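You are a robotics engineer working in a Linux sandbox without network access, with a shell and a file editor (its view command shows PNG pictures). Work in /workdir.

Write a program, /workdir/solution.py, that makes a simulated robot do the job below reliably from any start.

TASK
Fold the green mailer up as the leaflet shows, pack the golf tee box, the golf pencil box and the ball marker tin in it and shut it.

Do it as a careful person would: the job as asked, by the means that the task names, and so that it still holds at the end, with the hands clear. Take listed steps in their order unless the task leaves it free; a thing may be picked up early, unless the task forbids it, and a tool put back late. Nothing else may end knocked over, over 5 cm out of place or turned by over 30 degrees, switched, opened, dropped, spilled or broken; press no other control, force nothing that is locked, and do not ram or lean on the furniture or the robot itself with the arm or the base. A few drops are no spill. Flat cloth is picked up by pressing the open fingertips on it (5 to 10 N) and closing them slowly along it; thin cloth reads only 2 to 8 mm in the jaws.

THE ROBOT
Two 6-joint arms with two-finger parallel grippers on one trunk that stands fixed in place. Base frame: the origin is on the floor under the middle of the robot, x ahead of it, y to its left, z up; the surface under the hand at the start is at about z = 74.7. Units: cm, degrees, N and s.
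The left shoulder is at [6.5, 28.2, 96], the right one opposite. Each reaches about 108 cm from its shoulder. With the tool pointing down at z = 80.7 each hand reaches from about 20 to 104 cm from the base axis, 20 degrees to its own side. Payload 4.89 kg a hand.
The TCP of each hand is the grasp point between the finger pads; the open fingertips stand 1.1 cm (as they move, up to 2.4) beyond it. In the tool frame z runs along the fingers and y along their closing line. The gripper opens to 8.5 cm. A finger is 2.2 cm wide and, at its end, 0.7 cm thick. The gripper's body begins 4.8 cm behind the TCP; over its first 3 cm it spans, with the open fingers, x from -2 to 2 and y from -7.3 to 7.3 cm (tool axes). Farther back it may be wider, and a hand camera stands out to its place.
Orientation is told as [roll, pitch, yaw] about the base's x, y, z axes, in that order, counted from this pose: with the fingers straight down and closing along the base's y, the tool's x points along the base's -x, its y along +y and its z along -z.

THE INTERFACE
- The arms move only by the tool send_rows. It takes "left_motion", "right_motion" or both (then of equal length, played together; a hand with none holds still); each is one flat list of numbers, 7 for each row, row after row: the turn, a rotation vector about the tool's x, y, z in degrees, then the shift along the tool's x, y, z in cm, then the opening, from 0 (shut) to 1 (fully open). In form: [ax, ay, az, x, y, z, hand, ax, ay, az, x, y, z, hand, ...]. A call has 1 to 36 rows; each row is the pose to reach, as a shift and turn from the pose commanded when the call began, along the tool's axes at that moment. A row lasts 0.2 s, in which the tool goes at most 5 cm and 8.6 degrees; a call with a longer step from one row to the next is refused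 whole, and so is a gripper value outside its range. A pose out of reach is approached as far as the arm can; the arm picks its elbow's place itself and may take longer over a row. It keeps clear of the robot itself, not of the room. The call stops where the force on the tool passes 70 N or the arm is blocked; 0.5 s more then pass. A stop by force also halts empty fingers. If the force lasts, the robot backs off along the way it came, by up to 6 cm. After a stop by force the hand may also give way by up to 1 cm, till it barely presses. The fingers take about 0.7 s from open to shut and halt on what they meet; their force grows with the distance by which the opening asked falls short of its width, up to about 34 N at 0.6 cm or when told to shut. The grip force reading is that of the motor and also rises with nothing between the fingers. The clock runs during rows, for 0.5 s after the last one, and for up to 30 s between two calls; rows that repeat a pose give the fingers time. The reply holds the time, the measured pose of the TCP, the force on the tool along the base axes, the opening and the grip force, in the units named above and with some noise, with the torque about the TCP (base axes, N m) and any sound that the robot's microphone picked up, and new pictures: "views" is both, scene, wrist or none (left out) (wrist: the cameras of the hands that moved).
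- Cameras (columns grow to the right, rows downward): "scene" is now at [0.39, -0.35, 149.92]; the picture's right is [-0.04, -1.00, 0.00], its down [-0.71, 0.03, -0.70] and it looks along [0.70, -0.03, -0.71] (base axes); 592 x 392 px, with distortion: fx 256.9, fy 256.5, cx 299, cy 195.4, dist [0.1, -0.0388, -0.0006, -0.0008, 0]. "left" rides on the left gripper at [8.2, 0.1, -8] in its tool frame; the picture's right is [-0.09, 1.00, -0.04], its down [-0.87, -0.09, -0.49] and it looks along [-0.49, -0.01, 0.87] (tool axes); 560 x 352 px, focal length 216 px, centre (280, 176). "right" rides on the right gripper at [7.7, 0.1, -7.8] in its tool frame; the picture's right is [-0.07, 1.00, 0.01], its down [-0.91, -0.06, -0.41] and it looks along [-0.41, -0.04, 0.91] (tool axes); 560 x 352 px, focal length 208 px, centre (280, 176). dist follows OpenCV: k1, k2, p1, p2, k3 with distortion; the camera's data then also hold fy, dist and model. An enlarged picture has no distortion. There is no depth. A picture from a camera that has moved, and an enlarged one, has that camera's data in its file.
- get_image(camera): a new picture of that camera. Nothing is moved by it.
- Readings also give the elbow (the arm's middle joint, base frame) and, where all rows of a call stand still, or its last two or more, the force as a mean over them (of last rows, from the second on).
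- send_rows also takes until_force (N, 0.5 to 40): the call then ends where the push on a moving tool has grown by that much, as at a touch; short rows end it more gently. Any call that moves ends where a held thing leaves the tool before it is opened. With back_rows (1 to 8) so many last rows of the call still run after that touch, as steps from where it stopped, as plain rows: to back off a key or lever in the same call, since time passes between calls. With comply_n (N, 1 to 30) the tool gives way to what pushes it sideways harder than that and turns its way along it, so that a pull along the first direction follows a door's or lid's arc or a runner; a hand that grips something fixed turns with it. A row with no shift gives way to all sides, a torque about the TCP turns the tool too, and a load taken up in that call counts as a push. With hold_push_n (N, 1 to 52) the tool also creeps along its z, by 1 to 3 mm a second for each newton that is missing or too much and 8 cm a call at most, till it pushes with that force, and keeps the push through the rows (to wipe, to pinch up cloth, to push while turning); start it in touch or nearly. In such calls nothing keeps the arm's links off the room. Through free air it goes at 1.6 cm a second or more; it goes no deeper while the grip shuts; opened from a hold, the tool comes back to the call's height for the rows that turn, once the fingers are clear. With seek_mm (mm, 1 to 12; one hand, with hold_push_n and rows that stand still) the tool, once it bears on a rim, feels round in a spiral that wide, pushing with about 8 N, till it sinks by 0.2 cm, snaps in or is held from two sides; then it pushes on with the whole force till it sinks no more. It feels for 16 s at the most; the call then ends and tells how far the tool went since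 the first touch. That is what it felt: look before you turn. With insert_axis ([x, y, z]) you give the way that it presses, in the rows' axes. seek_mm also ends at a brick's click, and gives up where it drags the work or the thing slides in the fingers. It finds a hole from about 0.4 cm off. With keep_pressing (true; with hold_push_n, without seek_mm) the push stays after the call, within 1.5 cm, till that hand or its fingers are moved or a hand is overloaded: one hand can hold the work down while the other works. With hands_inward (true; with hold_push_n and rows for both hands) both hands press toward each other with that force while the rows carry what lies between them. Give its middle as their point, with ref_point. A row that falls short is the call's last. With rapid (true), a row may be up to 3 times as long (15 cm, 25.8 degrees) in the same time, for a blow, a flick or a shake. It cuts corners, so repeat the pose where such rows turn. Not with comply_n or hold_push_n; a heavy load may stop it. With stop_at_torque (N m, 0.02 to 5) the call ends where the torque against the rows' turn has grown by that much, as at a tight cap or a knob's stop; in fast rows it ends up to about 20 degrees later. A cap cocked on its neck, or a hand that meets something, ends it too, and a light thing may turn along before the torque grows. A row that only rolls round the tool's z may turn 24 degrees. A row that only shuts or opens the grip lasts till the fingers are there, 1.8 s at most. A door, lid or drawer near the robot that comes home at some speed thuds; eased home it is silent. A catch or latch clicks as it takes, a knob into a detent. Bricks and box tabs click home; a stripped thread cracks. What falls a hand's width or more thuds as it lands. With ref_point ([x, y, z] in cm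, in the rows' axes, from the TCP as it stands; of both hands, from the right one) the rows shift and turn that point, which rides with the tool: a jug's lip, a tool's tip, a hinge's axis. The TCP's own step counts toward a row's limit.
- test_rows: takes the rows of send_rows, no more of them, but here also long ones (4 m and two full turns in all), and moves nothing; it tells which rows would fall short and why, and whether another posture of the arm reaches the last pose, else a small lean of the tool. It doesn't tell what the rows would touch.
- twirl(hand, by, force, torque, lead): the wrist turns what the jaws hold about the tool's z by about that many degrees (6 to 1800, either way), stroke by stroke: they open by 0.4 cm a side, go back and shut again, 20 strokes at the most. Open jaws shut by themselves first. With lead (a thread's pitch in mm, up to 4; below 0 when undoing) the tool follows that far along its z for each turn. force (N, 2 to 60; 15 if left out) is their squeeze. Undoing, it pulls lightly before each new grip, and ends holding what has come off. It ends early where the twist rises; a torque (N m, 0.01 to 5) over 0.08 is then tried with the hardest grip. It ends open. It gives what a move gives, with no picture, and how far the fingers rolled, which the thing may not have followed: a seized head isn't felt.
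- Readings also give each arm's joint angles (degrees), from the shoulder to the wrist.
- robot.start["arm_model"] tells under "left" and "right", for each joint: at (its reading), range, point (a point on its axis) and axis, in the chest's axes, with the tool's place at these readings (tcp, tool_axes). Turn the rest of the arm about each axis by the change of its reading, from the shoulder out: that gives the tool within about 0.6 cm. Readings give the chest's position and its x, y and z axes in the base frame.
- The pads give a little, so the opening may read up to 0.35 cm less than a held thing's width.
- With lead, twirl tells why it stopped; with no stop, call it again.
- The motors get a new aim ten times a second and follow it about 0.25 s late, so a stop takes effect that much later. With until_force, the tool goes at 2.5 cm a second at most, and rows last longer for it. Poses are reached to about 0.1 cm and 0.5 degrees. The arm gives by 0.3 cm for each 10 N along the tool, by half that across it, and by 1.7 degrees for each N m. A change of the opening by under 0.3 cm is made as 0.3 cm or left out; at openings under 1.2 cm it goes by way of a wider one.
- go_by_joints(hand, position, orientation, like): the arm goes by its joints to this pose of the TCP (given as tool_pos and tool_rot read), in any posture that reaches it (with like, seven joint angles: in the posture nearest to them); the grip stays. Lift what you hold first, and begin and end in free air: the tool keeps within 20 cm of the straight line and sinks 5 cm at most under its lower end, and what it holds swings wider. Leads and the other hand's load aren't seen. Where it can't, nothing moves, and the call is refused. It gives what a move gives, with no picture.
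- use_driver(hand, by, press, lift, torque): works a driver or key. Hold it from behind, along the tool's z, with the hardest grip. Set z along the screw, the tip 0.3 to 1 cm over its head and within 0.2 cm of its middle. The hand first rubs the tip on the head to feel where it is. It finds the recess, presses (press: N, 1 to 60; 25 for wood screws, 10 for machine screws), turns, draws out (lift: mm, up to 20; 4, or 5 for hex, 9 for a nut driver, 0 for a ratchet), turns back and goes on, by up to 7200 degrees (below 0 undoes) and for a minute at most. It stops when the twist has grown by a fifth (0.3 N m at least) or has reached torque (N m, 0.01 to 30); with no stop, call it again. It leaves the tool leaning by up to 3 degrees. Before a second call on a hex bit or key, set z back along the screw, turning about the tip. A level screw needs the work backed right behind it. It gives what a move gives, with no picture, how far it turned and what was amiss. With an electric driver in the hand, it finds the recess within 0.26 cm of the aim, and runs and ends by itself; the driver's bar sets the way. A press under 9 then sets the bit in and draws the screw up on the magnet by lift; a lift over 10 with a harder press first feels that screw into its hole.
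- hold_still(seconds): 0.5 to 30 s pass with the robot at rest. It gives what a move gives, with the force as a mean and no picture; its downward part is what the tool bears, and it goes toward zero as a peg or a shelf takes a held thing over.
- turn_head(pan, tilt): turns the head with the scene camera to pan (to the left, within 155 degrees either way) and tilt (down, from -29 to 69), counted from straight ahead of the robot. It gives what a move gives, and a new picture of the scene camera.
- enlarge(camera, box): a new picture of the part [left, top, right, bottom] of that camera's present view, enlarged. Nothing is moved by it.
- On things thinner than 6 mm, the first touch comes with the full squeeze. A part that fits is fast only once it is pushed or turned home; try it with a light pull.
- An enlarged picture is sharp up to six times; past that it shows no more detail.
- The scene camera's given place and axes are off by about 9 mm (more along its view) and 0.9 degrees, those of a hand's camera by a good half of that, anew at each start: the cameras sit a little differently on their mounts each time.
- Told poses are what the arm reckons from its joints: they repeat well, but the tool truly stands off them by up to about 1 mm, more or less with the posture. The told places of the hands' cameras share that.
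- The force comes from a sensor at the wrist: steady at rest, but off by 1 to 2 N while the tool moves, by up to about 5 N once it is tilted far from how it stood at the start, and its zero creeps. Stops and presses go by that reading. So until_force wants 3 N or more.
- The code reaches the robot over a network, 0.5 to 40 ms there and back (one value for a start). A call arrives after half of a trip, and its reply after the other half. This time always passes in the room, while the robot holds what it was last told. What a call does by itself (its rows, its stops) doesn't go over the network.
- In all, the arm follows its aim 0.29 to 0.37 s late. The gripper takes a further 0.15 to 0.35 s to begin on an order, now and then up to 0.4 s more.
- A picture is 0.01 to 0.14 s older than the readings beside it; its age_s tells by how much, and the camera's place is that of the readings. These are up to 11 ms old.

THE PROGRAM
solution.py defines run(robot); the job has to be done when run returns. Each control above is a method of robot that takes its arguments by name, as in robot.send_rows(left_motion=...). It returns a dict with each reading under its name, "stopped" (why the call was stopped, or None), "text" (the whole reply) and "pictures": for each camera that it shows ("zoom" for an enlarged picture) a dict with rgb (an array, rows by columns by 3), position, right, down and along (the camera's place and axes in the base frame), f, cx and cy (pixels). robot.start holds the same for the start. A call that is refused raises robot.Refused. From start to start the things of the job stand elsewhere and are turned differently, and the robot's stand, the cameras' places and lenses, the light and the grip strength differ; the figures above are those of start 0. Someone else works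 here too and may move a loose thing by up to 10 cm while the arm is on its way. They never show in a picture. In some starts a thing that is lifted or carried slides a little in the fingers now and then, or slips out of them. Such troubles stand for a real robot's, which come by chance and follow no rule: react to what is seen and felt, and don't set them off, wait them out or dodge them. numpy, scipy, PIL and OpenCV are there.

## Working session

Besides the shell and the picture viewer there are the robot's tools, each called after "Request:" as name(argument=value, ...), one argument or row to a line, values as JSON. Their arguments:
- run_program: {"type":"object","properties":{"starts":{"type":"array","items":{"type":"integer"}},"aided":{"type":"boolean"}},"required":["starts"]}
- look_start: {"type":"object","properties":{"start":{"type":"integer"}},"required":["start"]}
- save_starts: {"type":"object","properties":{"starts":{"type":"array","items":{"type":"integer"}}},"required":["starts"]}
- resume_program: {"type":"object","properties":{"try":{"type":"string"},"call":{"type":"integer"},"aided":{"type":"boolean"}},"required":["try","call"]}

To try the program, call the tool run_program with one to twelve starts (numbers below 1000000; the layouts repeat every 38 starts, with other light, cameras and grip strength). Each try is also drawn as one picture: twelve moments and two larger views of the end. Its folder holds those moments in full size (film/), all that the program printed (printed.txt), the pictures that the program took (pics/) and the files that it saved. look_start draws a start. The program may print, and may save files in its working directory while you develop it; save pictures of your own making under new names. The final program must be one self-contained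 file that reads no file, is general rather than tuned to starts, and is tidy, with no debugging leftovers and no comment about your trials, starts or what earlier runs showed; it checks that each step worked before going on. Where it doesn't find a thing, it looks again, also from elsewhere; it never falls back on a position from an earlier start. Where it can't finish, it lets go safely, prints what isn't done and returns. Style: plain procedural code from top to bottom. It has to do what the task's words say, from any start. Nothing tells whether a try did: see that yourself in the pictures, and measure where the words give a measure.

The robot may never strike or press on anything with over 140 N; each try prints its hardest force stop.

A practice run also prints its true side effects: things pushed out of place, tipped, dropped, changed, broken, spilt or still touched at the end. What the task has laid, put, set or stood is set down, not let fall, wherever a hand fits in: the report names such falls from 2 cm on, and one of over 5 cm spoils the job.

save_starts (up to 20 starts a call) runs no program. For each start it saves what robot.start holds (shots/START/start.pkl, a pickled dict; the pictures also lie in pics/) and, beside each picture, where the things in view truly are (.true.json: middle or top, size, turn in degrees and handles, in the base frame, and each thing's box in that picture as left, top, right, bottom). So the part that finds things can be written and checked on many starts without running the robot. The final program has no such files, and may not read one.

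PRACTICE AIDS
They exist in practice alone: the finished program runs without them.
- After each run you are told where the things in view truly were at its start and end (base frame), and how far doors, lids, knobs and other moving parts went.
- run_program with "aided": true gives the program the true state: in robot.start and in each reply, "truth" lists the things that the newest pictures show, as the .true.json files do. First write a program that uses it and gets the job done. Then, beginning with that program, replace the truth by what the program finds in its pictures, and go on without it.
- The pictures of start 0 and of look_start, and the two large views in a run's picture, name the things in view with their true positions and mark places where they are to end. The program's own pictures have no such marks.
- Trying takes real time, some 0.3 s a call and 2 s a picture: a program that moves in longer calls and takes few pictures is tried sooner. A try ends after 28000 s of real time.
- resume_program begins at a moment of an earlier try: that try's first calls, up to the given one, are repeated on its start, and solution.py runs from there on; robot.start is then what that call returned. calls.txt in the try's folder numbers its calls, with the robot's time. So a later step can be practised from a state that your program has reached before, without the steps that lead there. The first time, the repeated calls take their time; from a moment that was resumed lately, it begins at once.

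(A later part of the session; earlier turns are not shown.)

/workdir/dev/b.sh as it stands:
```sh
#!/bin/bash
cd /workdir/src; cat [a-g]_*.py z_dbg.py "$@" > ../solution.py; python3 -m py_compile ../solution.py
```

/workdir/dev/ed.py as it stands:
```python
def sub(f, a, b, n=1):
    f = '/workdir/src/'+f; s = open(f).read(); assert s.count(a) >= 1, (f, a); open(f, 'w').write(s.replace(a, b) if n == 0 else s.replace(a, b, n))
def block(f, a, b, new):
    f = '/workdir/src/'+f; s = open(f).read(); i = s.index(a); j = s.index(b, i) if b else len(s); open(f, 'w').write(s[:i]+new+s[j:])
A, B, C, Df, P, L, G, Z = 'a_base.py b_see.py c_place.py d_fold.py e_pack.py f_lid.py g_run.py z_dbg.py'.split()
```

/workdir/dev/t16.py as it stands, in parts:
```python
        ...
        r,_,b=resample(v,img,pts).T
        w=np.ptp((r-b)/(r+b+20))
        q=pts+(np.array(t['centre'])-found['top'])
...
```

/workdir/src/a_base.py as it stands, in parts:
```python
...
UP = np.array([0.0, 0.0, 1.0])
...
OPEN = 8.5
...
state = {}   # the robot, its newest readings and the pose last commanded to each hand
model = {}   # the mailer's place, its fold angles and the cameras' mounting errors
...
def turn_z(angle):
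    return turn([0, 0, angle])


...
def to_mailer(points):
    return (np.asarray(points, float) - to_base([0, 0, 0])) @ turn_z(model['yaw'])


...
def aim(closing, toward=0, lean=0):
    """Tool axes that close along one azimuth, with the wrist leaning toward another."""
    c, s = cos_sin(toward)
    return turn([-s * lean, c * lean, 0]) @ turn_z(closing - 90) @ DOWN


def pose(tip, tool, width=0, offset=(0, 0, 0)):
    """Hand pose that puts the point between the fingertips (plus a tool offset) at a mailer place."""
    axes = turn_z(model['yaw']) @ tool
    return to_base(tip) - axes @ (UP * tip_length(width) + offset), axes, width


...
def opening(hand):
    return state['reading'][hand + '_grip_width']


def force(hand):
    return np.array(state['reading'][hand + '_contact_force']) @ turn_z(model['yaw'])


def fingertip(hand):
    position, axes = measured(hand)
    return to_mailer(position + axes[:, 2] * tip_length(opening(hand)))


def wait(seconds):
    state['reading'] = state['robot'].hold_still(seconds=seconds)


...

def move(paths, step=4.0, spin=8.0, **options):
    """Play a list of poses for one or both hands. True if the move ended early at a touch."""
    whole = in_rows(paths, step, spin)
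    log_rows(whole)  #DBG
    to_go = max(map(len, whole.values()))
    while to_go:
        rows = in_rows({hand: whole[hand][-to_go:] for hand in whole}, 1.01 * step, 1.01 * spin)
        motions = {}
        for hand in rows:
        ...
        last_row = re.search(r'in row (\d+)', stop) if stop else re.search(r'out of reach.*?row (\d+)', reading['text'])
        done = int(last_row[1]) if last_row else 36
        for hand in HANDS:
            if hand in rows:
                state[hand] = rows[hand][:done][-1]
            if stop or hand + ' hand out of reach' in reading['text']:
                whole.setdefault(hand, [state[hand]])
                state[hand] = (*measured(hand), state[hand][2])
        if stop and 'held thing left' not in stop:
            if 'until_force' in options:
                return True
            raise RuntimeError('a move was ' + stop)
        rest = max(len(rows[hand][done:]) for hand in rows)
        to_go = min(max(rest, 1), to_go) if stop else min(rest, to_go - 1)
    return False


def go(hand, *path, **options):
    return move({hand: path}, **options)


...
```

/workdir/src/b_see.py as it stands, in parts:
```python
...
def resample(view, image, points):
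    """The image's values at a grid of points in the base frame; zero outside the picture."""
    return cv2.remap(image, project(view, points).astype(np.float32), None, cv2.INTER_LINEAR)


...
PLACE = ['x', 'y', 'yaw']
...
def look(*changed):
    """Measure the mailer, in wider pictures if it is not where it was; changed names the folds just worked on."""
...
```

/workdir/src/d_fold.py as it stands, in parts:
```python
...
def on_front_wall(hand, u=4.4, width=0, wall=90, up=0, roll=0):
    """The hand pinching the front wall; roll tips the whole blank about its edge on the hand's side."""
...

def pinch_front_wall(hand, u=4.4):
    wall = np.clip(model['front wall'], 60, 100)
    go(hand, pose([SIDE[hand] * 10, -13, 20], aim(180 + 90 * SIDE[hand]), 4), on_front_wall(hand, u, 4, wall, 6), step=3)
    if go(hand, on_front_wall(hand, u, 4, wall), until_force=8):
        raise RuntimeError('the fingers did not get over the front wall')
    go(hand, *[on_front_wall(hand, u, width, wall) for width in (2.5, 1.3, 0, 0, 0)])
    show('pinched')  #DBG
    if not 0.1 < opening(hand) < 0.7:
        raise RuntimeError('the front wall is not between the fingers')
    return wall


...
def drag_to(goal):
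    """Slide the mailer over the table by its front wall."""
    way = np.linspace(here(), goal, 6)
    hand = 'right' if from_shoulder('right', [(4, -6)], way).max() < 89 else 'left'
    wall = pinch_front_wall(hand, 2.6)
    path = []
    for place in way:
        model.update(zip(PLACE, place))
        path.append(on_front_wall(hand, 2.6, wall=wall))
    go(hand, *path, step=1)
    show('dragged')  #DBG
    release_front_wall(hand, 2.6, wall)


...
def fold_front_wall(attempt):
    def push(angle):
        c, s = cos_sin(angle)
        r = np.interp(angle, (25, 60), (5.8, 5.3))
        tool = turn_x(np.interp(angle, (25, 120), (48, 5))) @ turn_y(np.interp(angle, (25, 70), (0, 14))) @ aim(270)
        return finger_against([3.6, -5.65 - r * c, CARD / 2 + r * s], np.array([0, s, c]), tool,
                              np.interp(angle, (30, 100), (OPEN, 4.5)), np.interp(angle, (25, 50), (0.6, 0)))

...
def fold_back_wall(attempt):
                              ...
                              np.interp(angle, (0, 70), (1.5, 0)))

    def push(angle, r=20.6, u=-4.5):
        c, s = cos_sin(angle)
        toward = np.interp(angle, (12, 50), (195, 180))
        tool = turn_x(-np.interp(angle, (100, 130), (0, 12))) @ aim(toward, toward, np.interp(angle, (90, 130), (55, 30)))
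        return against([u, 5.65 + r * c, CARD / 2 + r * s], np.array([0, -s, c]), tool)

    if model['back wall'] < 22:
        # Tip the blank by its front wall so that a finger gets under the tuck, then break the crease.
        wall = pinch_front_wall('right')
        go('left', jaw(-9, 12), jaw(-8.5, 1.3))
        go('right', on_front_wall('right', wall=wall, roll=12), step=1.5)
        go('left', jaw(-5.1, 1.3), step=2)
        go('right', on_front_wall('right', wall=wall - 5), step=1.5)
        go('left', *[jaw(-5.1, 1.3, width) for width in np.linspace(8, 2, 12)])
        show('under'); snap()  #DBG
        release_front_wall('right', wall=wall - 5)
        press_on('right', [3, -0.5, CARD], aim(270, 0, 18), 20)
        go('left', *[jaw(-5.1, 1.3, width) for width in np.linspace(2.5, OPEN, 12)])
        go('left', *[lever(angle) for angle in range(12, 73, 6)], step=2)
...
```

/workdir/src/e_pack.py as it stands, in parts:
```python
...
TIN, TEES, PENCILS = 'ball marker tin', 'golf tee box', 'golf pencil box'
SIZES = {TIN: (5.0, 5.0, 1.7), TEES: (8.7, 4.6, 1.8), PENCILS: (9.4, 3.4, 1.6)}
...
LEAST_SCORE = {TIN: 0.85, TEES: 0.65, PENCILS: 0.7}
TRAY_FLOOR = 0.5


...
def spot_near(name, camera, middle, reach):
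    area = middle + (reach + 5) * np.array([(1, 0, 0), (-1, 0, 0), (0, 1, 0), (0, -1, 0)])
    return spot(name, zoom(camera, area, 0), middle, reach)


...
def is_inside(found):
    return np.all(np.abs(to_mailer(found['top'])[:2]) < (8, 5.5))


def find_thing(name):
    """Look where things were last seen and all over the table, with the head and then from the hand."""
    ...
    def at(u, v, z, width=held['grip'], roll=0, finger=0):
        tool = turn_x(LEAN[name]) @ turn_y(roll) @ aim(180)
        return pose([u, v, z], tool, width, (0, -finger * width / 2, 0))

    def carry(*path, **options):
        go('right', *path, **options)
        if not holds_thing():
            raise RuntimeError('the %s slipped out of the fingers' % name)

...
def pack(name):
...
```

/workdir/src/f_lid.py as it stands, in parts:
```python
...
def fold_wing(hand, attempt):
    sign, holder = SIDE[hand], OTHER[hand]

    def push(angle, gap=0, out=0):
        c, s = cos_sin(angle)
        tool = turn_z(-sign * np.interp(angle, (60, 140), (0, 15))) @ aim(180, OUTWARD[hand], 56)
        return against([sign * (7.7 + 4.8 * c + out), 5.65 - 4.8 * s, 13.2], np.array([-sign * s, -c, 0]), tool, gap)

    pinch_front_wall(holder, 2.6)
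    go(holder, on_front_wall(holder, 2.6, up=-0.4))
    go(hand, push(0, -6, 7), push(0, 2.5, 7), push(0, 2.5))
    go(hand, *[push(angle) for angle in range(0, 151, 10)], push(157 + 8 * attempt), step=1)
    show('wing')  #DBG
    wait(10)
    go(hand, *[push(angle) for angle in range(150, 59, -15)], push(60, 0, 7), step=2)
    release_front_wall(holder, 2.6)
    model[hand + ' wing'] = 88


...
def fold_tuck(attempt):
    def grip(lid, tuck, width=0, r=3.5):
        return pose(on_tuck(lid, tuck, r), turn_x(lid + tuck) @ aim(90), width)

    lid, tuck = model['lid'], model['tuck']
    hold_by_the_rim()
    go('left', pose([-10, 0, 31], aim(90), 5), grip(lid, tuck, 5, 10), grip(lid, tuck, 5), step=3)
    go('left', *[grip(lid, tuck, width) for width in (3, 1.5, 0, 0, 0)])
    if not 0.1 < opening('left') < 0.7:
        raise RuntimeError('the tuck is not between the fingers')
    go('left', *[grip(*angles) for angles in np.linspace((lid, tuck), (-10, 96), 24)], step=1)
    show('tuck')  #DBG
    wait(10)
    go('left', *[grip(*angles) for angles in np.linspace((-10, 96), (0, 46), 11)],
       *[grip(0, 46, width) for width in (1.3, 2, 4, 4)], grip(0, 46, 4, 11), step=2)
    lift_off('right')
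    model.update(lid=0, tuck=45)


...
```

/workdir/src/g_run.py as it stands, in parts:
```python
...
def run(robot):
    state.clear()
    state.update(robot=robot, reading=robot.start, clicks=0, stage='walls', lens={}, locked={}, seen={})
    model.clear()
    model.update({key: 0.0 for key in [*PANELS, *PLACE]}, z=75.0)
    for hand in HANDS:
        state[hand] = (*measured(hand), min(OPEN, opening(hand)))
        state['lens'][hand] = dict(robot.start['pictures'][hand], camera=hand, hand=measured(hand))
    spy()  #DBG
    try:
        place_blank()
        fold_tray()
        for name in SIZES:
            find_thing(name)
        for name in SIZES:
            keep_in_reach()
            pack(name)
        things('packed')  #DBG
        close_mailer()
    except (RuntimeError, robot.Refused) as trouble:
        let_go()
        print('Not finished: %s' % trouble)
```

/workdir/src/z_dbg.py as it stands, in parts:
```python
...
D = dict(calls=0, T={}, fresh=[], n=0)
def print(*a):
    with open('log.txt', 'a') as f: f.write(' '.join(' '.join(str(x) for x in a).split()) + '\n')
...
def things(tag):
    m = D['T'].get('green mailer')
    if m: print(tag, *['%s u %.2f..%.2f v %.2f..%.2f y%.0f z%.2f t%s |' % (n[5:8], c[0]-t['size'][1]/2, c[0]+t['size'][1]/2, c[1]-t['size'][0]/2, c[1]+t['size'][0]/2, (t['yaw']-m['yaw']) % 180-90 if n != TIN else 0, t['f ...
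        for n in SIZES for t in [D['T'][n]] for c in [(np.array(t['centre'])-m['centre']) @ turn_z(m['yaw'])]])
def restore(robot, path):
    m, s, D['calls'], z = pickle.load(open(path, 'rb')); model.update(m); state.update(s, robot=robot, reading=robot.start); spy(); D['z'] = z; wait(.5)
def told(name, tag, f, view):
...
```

```bash
cd /workdir && sed -i 's|w=np.ptp((r-b)/(r+b+20))|w=np.ptp(np.sort(((r-b)/(r+b+20)).ravel())[2:])|' dev/t16.py && python3 dev/t16.py | head -6; sed -n 64,82p src/e_pack.py; sed -n 116,280p src/e_pack.py; cat src/g_run.py | sed -n 1,75p
```

```text
right ball marker tin outside 14 [0.303 0.309 0.337 0.368] inside 606 [0.008 0.018 0.03  0.098 0.467]
right golf tee box outside 10 [0.208 0.209 0.214 0.272] inside 96 [0.006 0.015 0.017 0.02  0.099]
right golf pencil box outside 0  inside 112 [0.007 0.012 0.015 0.017 0.063]
scene ball marker tin outside 8 [0.422 0.423 0.425 0.471] inside 55 [0.003 0.023 0.079 0.141 0.174]
scene golf tee box outside 0  inside 10 [0.007 0.014 0.014 0.015 0.016]
scene golf pencil box outside 0  inside 18 [0.009 0.013 0.014 0.017 0.019]


def spot(name, view, middle, reach):
    """Search a picture for a thing whose top lies at the height of middle; None if it is not there."""
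    steps = np.arange(0.9, 1.11, 0.02)
    if name == TIN:
        found = match(name, view, match(name, view, middle, reach, [0], [1], 0.16)[0]['top'], 0, [0], steps, 0.07)[0]
    else:
        guesses = match(name, view, middle, reach, range(0, 360, 6), [0.95, 1.05], 0.16)[:8]
        guesses += match(name, view, guesses[0]['top'], 4, guesses[0]['yaw'] + np.array([174, 180, 186]), [0.95, 1.05], 0.16)[:1]
        found = max((match(name, view, guess['top'], 0, guess['yaw'] + np.array([-2, 2]), steps[1::2], 0.1)[0]
                     for guess in guesses), key=lambda guess: guess['score'])
        found = match(name, view, found['top'], 0, found['yaw'] + np.arange(-3, 4, 1.5),
                      [(a, b) for a in steps for b in (0.94, 1, 1.06)], 0.07)[0]
    told(name, view['camera'], found, view)  #DBG
    return found if found['score'] > LEAST_SCORE[name] else None


def spot_near(name, camera, middle, reach):
            if found and not is_inside(found):
                state['seen'][name] = found
                return found
    raise RuntimeError('the %s was not found' % name)


# ---------------------------------------------------------------- packing

# For each thing: the hand's lean that clears the upright lid; how far from its middle and how deep it is
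# gripped; the side of the mailer that it goes to and its v there, which leaves room for the tuck and the wings.
LEAN = {TIN: 17, TEES: 8, PENCILS: 8}
GRIP_SHIFT = {TIN: 0, TEES: 1, PENCILS: 1.5}
GRIP_DEPTH = {TIN: 1.2, TEES: 1.3, PENCILS: 0.85}
SLOT = {TIN: (1, 2.6), TEES: (-1, 0.4), PENCILS: (0, 0.7)}


def choose_grip(name, found, attempt):
    """The heading of the wrist and the shift along the thing that leave the fingers most room."""
    def merit(grip):
        heading, shift = grip
        fingers = np.array([(shift + along, side * (found['width'] / 2 + 1.3), 0) for along in (-1.1, 0, 1.1) for side in (-1, 1)])
        fingers = found['top'] + fingers @ turn_z(model['yaw'] + heading).T
        room = [(np.abs((fingers - other['top']) @ turn_z(other['yaw']))[:, :2] - (other['length'] / 2, other['width'] / 2)).max(1).min()
                for key, other in state['seen'].items() if key != name]
        change = (0, 0, 1, -1)[attempt % 4]
        return min(room + [0.8]) - abs(heading - 270 - 50 * change) / 300 - abs(shift - GRIP_SHIFT[name] - change) / 10

    if name == TIN:
        return max(((heading, 0) for heading in range(225, 405, 15)), key=merit)
    return max((((found['yaw'] - model['yaw'] - 45) % 180 + 225, shift) for shift in np.arange(-1.5, 2.1, 0.5)), key=merit)


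def holds_thing():
    return opening('right') > max(1.2, state['right'][2] + 0.08) and state['reading']['right_grasp_force'] > 2


def pick_up(name, found, attempt):
    """Take a thing gently across its width, after a last look from close by; returns how it is held."""
    def over(z, width):
        tip = to_mailer(found['top']) + turn_z(heading) @ [shift, 0, z]
        return pose(tip, aim(heading - 90, heading, LEAN[name]), width)

    heading, shift = choose_grip(name, found, attempt)
    for height, reach in () if is_inside(found) else ((14, 12), (4, 5), (4, 5), (4, 5)):
        go('right', over(height, OPEN))
        wait(0.5)
        seen = spot_near(name, 'right', found['top'], reach) or spot_near(name, 'scene', found['top'], 12)
        if not seen and height < 10:
            raise RuntimeError('the %s is no longer there' % name)
        if seen:
            moved = np.linalg.norm(seen['top'] - found['top'])
            found = state['seen'][name] = seen
            if height < 10 and moved < 1:
                heading += 0 if name == TIN else (found['yaw'] - model['yaw'] - heading + 90) % 180 - 90
                break
            heading, shift = choose_grip(name, found, attempt)
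    width = max(found['width'], SIZES[name][1]) + 1.2
    go('right', *[over(max(4, fingertip('right')[2] - 3), width)] * 4, over(1.5, width))
    print(' before', force('right'), state['reading']['right_torque'], opening('right'))  #DBG
    go('right', over(-GRIP_DEPTH[name] - 0.25 * (attempt > 1), width), step=0.4, until_force=5)
    depth = to_mailer(found['top'])[2] - fingertip('right')[2]
    if depth < 0.55:
        raise RuntimeError('the fingers did not get down beside the %s' % name)
    # The tin takes a firm grip. The cartons bear little, so the jaws close a millimetre more each time until they lag behind.
    for grip in [3.8] if name == TIN else np.arange(SIZES[name][1] + 0.1, SIZES[name][1] - 1.2, -0.1):
        go('right', *[over(-depth, grip + 0.6)] * 3, *[over(-depth, grip)] * 3)
        if opening('right') > grip + 0.27 and state['reading']['right_grasp_force'] > 9:
            break
    held = dict(width=opening('right') + 0.1, grip=grip, depth=depth, shift=shift)
    show('gripped %.2f %.1fN c%.2f h%.0f s%.1f' % (depth, state['reading']['right_grasp_force'], grip, heading, shift))  #DBG
    if not holds_thing():
        raise RuntimeError('the %s is not between the fingers' % name)
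    go('right', over(1.5, grip), step=1)
    print(' lifted', force('right'), state['reading']['right_torque'], opening('right'))  #DBG
    return held


def gap_for_pencils(width):
    """The u between the packed tees and tin that leaves room for a finger beside the tees."""
    left, right = (to_mailer(state['seen'][name]['top'])[0] - SLOT[name][0] * state['seen'][name]['width'] / 2
                   for name in (TEES, TIN))
    return np.clip(right - width / 2 - np.clip((right - left - width - 1.3) / 2, 0.1, 0.5), -2, 2)


def stow(name, held):
    """Set the thing down in the mailer. The tin is pushed to the right, the tees to the left, and the pencils go between."""
    def at(u, v, z, width=held['grip'], roll=0, finger=0):
        tool = turn_x(LEAN[name]) @ turn_y(roll) @ aim(180)
        return pose([u, v, z], tool, width, (0, -finger * width / 2, 0))

    def carry(*path, **options):
        go('right', *path, **options)
        if not holds_thing():
            raise RuntimeError('the %s slipped out of the fingers' % name)

    side, middle = SLOT[name]
    entry = max(middle - 0.9, -0.1)
    u, v = side * 1.5 or gap_for_pencils(held['width']), entry - held['shift']
    floor = CARD + SIZES[name][2] - held['depth']
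    start = fingertip('right')
    if not is_inside(state['seen'][name]):
        if start[0] > 24:
            carry(at(22, np.clip(start[1], -8, 0), start[2]), at(17, v - 1, 9.5), step=2)
        else:
            carry((state['right'][0] + UP * (9.5 - start[2]), *state['right'][1:]), step=2)
        carry(at(u, v, 9.5), step=2)
        found = name != TIN and spot(name, take_picture('right'), to_base([u, entry, 9.7 + held['depth']]), 2)
        slid = to_mailer(found['top'])[1] - entry if found else 0
        if abs(slid) > 0.5:
            v = np.clip(v - slid, -2.6, 1.4)
    # The height at which the way down ends tells whether the thing met the rim or another thing, or a finger did.
    for change in (0.4, -0.8, 0):
        carry(at(u, v, floor - 0.4), step=0.4, until_force=4)
        z = fingertip('right')[2]
        show('down %.2f/%.2f u %.2f v %.2f' % (z, floor, u, v))  #DBG
        if z < floor + 0.8 or not change:
            break
        carry(at(u, v, z + 0.2))
        u, v = (u, v + change) if z > floor + 4 else (u - 0.3, v) if z > floor + 1.55 else (u + 0.2, v)
        carry(at(u, v, z + 0.2))
    if z > floor + 4:
        raise RuntimeError('the %s does not go into the mailer' % name)
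    carry(at(u, v, z + 0.15), at(u, v + middle - entry, z + 0.15), step=0.3)
    v, width = v + middle - entry, held['width'] + 0.4
    go('right', *[at(u, v, z + 0.1, width)] * 4)
    if side and z < floor + 1.1:
        # The inner finger pushes; the hand rolls so that the outer one rises over the thing.
        limit = 7.8 if name == TIN else np.clip(sum(thing['width'] for thing in state['seen'].values()) - 6, 6.8, 7.15)
        edges = np.linspace(u - side * width / 2, side * (limit - held['width']), 8)
        widths = [width, width, *np.linspace(width, 3.4, 6)]
        go('right', *[at(edge, middle, CARD + 0.65, w, -side * np.degrees(np.arcsin(rise / w)), -side)
                      for edge, w, rise in zip(edges, widths, [0.5, 1.1] + [1.65] * 6)], step=0.4, spin=4)
        show('pushed')  #DBG
        u, v, width = 0, middle, 3.4
        go('right', at(side * 0.7, v, 3.2, width, -side * 18), step=1)
    go('right', at(u, v, max(4.5, z), width), at(u, v, 12, width), step=1.5)


def pack(name):
    found = None
    for attempt in range(6):
        show('== pack %s %d' % (name, attempt))  #DBG
        try:
            stow(name, pick_up(name, found or find_thing(name), attempt))
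            set_down = True
        except RuntimeError as trouble:
            print('pack the %s: %s' % (name, trouble))
            show('TROUBLE'); snap()  #DBG
            let_go()
            look()
            set_down = False
        found = spot_inside(name)
        look()
        if found:
            state['seen'][name] = found
            u, v, _ = to_mailer(found['top'])
            askew = 0 if name == TIN else abs((found['yaw'] - model['yaw']) % 180 - 90)
            if set_down or attempt > 3 or abs(u) > 1.8 or abs(v) > 2.3 or askew > 15:
                return
    raise RuntimeError('could not pack the ' + name)


# ---------------------------------------------------------------- the job

def let_go():
    """Set down what is held, open the fingers a little and draw both hands back and up."""
    for hand in HANDS:
        try:
            if hand == 'right' and holds_thing():
                go(hand, (state[hand][0] - UP * fingertip(hand)[2], *state[hand][1:]), step=0.4, until_force=4)
            position, axes = measured(hand)
            width = min(OPEN, opening(hand) + 1.2)
            clear = position - axes[:, 2] * np.clip(model['z'] + 28 - position[2], 1, 14)
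            go(hand, *[(position + UP * 0.2, axes, width)] * 4, (clear, axes, width), step=2)
        except (RuntimeError, state['robot'].Refused) as trouble:
            print('The %s hand could not draw back: %s' % (hand, trouble))


def try_step(name, action, *arguments):
    try:
        action(*arguments)
    except RuntimeError as trouble:
        print('%s: %s' % (name, trouble))
        show('TROUBLE'); snap()  #DBG
        let_go()


def make_room(stage):
    """Move the mailer to where the next steps suit the arms and clear the other things."""
    state['stage'] = stage
    goal = choose_place(stage)
    for _ in range(3):
        if place_cost(stage, here()) < place_cost(stage, goal) + 1 or np.all(np.abs(here() - goal) < (1.5, 1.5, 6)):
            return
        show('== move the mailer %d' % _)  #DBG
        try_step('move the mailer', drag_to, goal)
        look()


def keep_in_reach():
    """Fetch the mailer back if it has got to where the arms cannot work on it."""
    if overreach(state['stage'], here()) > 2.5:
        if model['front wall'] < 45:
            place_blank()
        else:
            make_room(state['stage'])


def work(name, action, is_done, folds, tries=4):
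    """Carry out one step and look at the result, again if need be."""
    for attempt in range(tries):
        keep_in_reach()
        show('== %s %d' % (name, attempt))  #DBG
        try_step(name, action, attempt)
        look(*[fold for fold in folds if fold not in state['locked']])
        if is_done():
            return
    raise RuntimeError('could not ' + name)


def fold_tray():
    work('raise the front wall', fold_front_wall, lambda: model['front wall'] > 64, ['front wall'], 6)
    work('raise the back wall', fold_back_wall, lambda: model['back wall'] > 77, ['back wall'])
    make_room('sides')
    for hand in HANDS:
        ears = [hand + ' front ear', hand + ' back ear']
        work('fold the %s ears' % hand, lambda attempt: fold_ears(hand, attempt),
             lambda: min(model[ear] for ear in ears) > 62, ears)
    for hand in ('right', 'left'):
        work('lock the %s side' % hand, lambda attempt: fold_side(hand, attempt),
             lambda: hand + ' inner wall' in state['locked'], side_folds(hand))
    make_room('lid')


def close_mailer():
    for hand in HANDS:
```

```bash
cd /workdir/dev && cp -r ../src src_v1 && python3 - <<'E'
exec(open('ed.py').read())
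# pinch watch
sub(A,"def move(paths,",'''def check_pinch():
    """A pinch on the card ends when the fingers are opened; losing it before that is an error."""
    hand = state['pinching']
    if hand and (state[hand][2] > 0 or opening(hand) < 0.1):
        state['pinching'] = None
        if state[hand][2] == 0:
            raise RuntimeError('the card slipped out of the fingers')


def move(paths,''')
sub(A,"        if stop and 'held thing left' not in stop:","        check_pinch()\n        if stop and 'held thing left' not in stop:")
sub(Df,"def pinch_front_wall(",'''def confirm_pinch(hand, part):
    if not 0.1 < opening(hand) < 0.7:
        raise RuntimeError('the %s is not between the fingers' % part)
    state['pinching'] = hand


def pinch_front_wall(''')
sub(Df,"""    if not 0.1 < opening(hand) < 0.7:
        raise RuntimeError('the front wall is not between the fingers')
""","    confirm_pinch(hand, 'front wall')\n")
sub(L,"""    if not 0.1 < opening('left') < 0.7:
        raise RuntimeError('the tuck is not between the fingers')
""","    confirm_pinch('left', 'tuck')\n")
sub(Df,"np.clip(model['front wall'], 60, 100)","np.clip(model['front wall'], 50, 100)")
sub(Df,"""    path = []
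    for place in way:
        model.update(zip(PLACE, place))
        path.append(on_front_wall(hand, 2.6, wall=wall))
    go(hand, *path, step=1)
""","""    for place in way[1:]:
        model.update(zip(PLACE, place))
        go(hand, on_front_wall(hand, 2.6, wall=wall), step=1)
""")
sub(Df,"""    if model['back wall'] < 22:
""","""    if model['back wall'] < 22:
        if model['front wall'] < 60:
            fold_front_wall(attempt)
            look('front wall')
""")
sub(G,"clicks=0, stage=","clicks=0, pinching=None, stage=")
sub(G,"folds, tries=4)","folds, tries=6)")
sub(G,"['front wall'], 6)","['front wall'])")
sub(L,"push(157 + 8 * attempt)","push(157 + 8 * min(attempt, 2))")
# rim, glare, put back
sub(P,"    return found if found['score'] > LEAST_SCORE[name] else None","    return dict(found, view=view) if found['score'] > LEAST_SCORE[name] else None")
sub(P,"TRAY_FLOOR = 0.5\n","TRAY_FLOOR, TRAY_RIM = 0.5, 1.0\n")
block(P,"# For each thing: the hand's lean","    # The tin takes a firm grip.",'''# For each thing: the hand's lean that clears the upright lid; how far from its middle it is gripped, how deep,
# and how deep where a finger must stay above the tray's rim; the side of the mailer that it goes to and its v
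# there, which leaves room for the tuck and the wings.
LEAN = {TIN: 17, TEES: 8, PENCILS: 8}
GRIP_SHIFT = {TIN: 0, TEES: 1, PENCILS: 1.5}
GRIP_DEPTH = {TIN: 1.2, TEES: 1.3, PENCILS: 0.85}
RIM_DEPTH = {TIN: 0.7, TEES: 0.92, PENCILS: 0.75}
SLOT = {TIN: (1, 2.6), TEES: (-1, 0.4), PENCILS: (0, 0.7)}


def finger_spots(found, heading, shift, gap):
    """Three points under each finger, this far from the thing's sides."""
    spots = [(shift + along, side * (found['width'] / 2 + gap), 0) for along in (-1.1, 0, 1.1) for side in (-1, 1)]
    return np.array(spots) @ turn_z(model['yaw'] + heading).T + [*found['top'][:2], model['z'] + TRAY_RIM]


def past_rim(found, heading, shift, gap):
    """True if wood shows under one finger, so that it would pinch the tray's rim along with the thing."""
    image = cv2.GaussianBlur(found['view']['rgb'].astype(np.float32), (0, 0), 2)
    red, _, blue = resample(found['view'], image, finger_spots(found, heading, shift, gap)[None])[0].T
    return np.ptp(np.sort((red - blue) / (red + blue + 20))[2:]) > 0.09


def choose_grip(name, found, attempt):
    """The heading of the wrist and the shift along the thing that leave the fingers most room."""
    def merit(grip):
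        heading, shift = grip
        fingers = finger_spots(found, heading, shift, 1.3)
        room = [(np.abs((fingers - other['top']) @ turn_z(other['yaw']))[:, :2] - (other['length'] / 2, other['width'] / 2)).max(1).min()
                for key, other in state['seen'].items() if key != name]
        room.append(0 if name == TIN and past_rim(found, heading, shift, 1.7) else 0.8)
        change = (0, 0, 1, -1)[attempt % 4]
        return min(room) - abs(heading - 270 - 50 * change) / 300 - abs(shift - GRIP_SHIFT[name] - change) / 10

    if name == TIN:
        return max(((heading, 0) for heading in range(225, 405, 15)), key=merit)
    return max((((found['yaw'] - model['yaw'] - 45) % 180 + 225, shift) for shift in np.arange(-1.5, 2.1, 0.5)), key=merit)


def holds_thing():
    return opening('right') > max(1.2, state['right'][2] + 0.08) and state['reading']['right_grasp_force'] > 2


def over_thing(name, found, heading, shift, z, width):
    tip = to_mailer(found['top']) + turn_z(heading) @ [shift, 0, z]
    return pose(tip, aim(heading - 90, heading, LEAN[name]), width)


def home_in(name, found, attempt):
    """Hover over a thing until two looks agree on its place; the height changes in case of glare."""
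    for height in (14, 4, 8, 4, 12, 4):
        heading, shift = choose_grip(name, found, attempt)
        go('right', over_thing(name, found, heading, shift, height, OPEN))
        wait(0.5)
        seen = spot_near(name, 'right', found['top'], max(5, height - 2)) or spot_near(name, 'scene', found['top'], 12)
        if seen:
            moved = np.linalg.norm(seen['top'] - found['top'])
            found = state['seen'][name] = seen
            if height < 14 and moved < 1:
                heading += 0 if name == TIN else (found['yaw'] - model['yaw'] - heading + 90) % 180 - 90
                return found, heading, shift
    raise RuntimeError('the %s is no longer there' % name)


def pick_up(name, found, attempt):
    """Take a thing gently across its width; returns how it is held."""
    def over(z, width):
        return over_thing(name, found, heading, shift, z, width)

    if is_inside(found):
        heading, shift = choose_grip(name, found, attempt)
    else:
        found, heading, shift = home_in(name, found, attempt)
    depth = RIM_DEPTH[name] if past_rim(found, heading, shift, 1.3) else GRIP_DEPTH[name] + 0.25 * (attempt > 1)
    width = max(found['width'], SIZES[name][1]) + 1.2
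    go('right', *[over(max(4, fingertip('right')[2] - 3), width)] * 4, over(1.5, width))
    go('right', over(-depth, width), step=0.4, until_force=5)
    depth = to_mailer(found['top'])[2] - fingertip('right')[2]
    if depth < 0.55:
        raise RuntimeError('the fingers did not get down beside the %s' % name)
''')
sub(P,"    print(' lifted', force('right'), state['reading']['right_torque'], opening('right'))  #DBG\n","    print(' lifted', force('right'), D['T'].get('gift tray', {}).get('centre'), D['T'].get('gift tray', {}).get('tilt'))  #DBG\n")
block(P,"    start = fingertip('right')\n","        found = name != TIN and",'''    start, way = fingertip('right'), [state['right']]
    if not is_inside(state['seen'][name]):
        if start[0] > 24:
            way += [at(22, np.clip(start[1], -8, 0), start[2]), at(17, v - 1, 9.5)]
        else:
            way += [(way[0][0] + UP * (9.5 - start[2]), *way[0][1:])]
        carry(*way[1:], step=2)
        carry(at(u, v, 9.5), step=2)
''')
sub(P,"""    if z > floor + 4:
        raise""","""    if z > floor + 4:
        carry(at(u, v, 9.5), *way[::-1], step=2)
        raise""")
sub(P,"whether the thing met the rim or another thing","whether the thing met a wall or another thing")
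sub(Z,"state.update(s, robot=robot, reading=robot.start)","state.update(s, robot=robot, reading=robot.start, pinching=None)")
E
cat > r9.py <<'E'
def run(robot):
    restore(robot, '/workdir/runs/061_start37/st197.pkl')
    for name in SIZES: find_thing(name)
    for name in SIZES: pack(name)
    things('packed')
E
ls ../runs/061_start37/st*; ./b.sh ../dev/r9.py
```

```text
../runs/061_start37/st006.pkl
../runs/061_start37/st025.pkl
../runs/061_start37/st044.pkl
../runs/061_start37/st081.pkl
../runs/061_start37/st091.pkl
../runs/061_start37/st109.pkl
../runs/061_start37/st127.pkl
../runs/061_start37/st160.pkl
../runs/061_start37/st187.pkl
../runs/061_start37/st197.pkl
../runs/061_start37/st227.pkl
../runs/061_start37/st257.pkl
../runs/061_start37/st262.pkl
../runs/061_start37/st274.pkl
../runs/061_start37/st306.pkl
../runs/061_start37/st318.pkl
../runs/061_start37/st350.pkl
../runs/061_start37/st362.pkl
../runs/061_start37/st394.pkl
../runs/061_start37/st406.pkl
../runs/061_start37/st438.pkl
../runs/061_start37/st450.pkl
../runs/061_start37/st482.pkl
../runs/061_start37/st494.pkl
```

```bash
cd /workdir && ls && ls runs | tail -20 && cat dev/r9.py && cat dev/b.sh dev/final.sh && wc -l src/*.py
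```

```text
__pycache__
dev
pics
runs
shots
solution.py
src
src_034
start0
stats.py
058_start26
058_start27
058_start28
058_start29
059_start15206
059_start30
059_start31
059_start32
059_start33
059_start34
059_start35
059_start36
059_start37
059_start4570
059_start7721
059_start90135
061_start15206
061_start30
061_start37
062_start30
def run(robot):
    restore(robot, '/workdir/runs/061_start37/st197.pkl')
    for name in SIZES: find_thing(name)
    for name in SIZES: pack(name)
    things('packed')
#!/bin/bash
cd /workdir/src; cat [a-g]_*.py z_dbg.py "$@" > ../solution.py; python3 -m py_compile ../solution.py
#!/bin/bash
cd /workdir/src; cat [a-g]_*.py | grep -v '#DBG$' | python3 -c "
import sys, re
s = sys.stdin.read()
s = re.sub(r'\n+(# -{20,})', r'\n\n\n\1', s)
open('../solution.py', 'w').write(s.rstrip() + '\n')"
python3 -m py_compile ../solution.py; wc ../solution.py
  189 src/a_base.py
  330 src/b_see.py
  176 src/c_place.py
  295 src/d_fold.py
  303 src/e_pack.py
   90 src/f_lid.py
  102 src/g_run.py
   61 src/z_dbg.py
 1546 total
```

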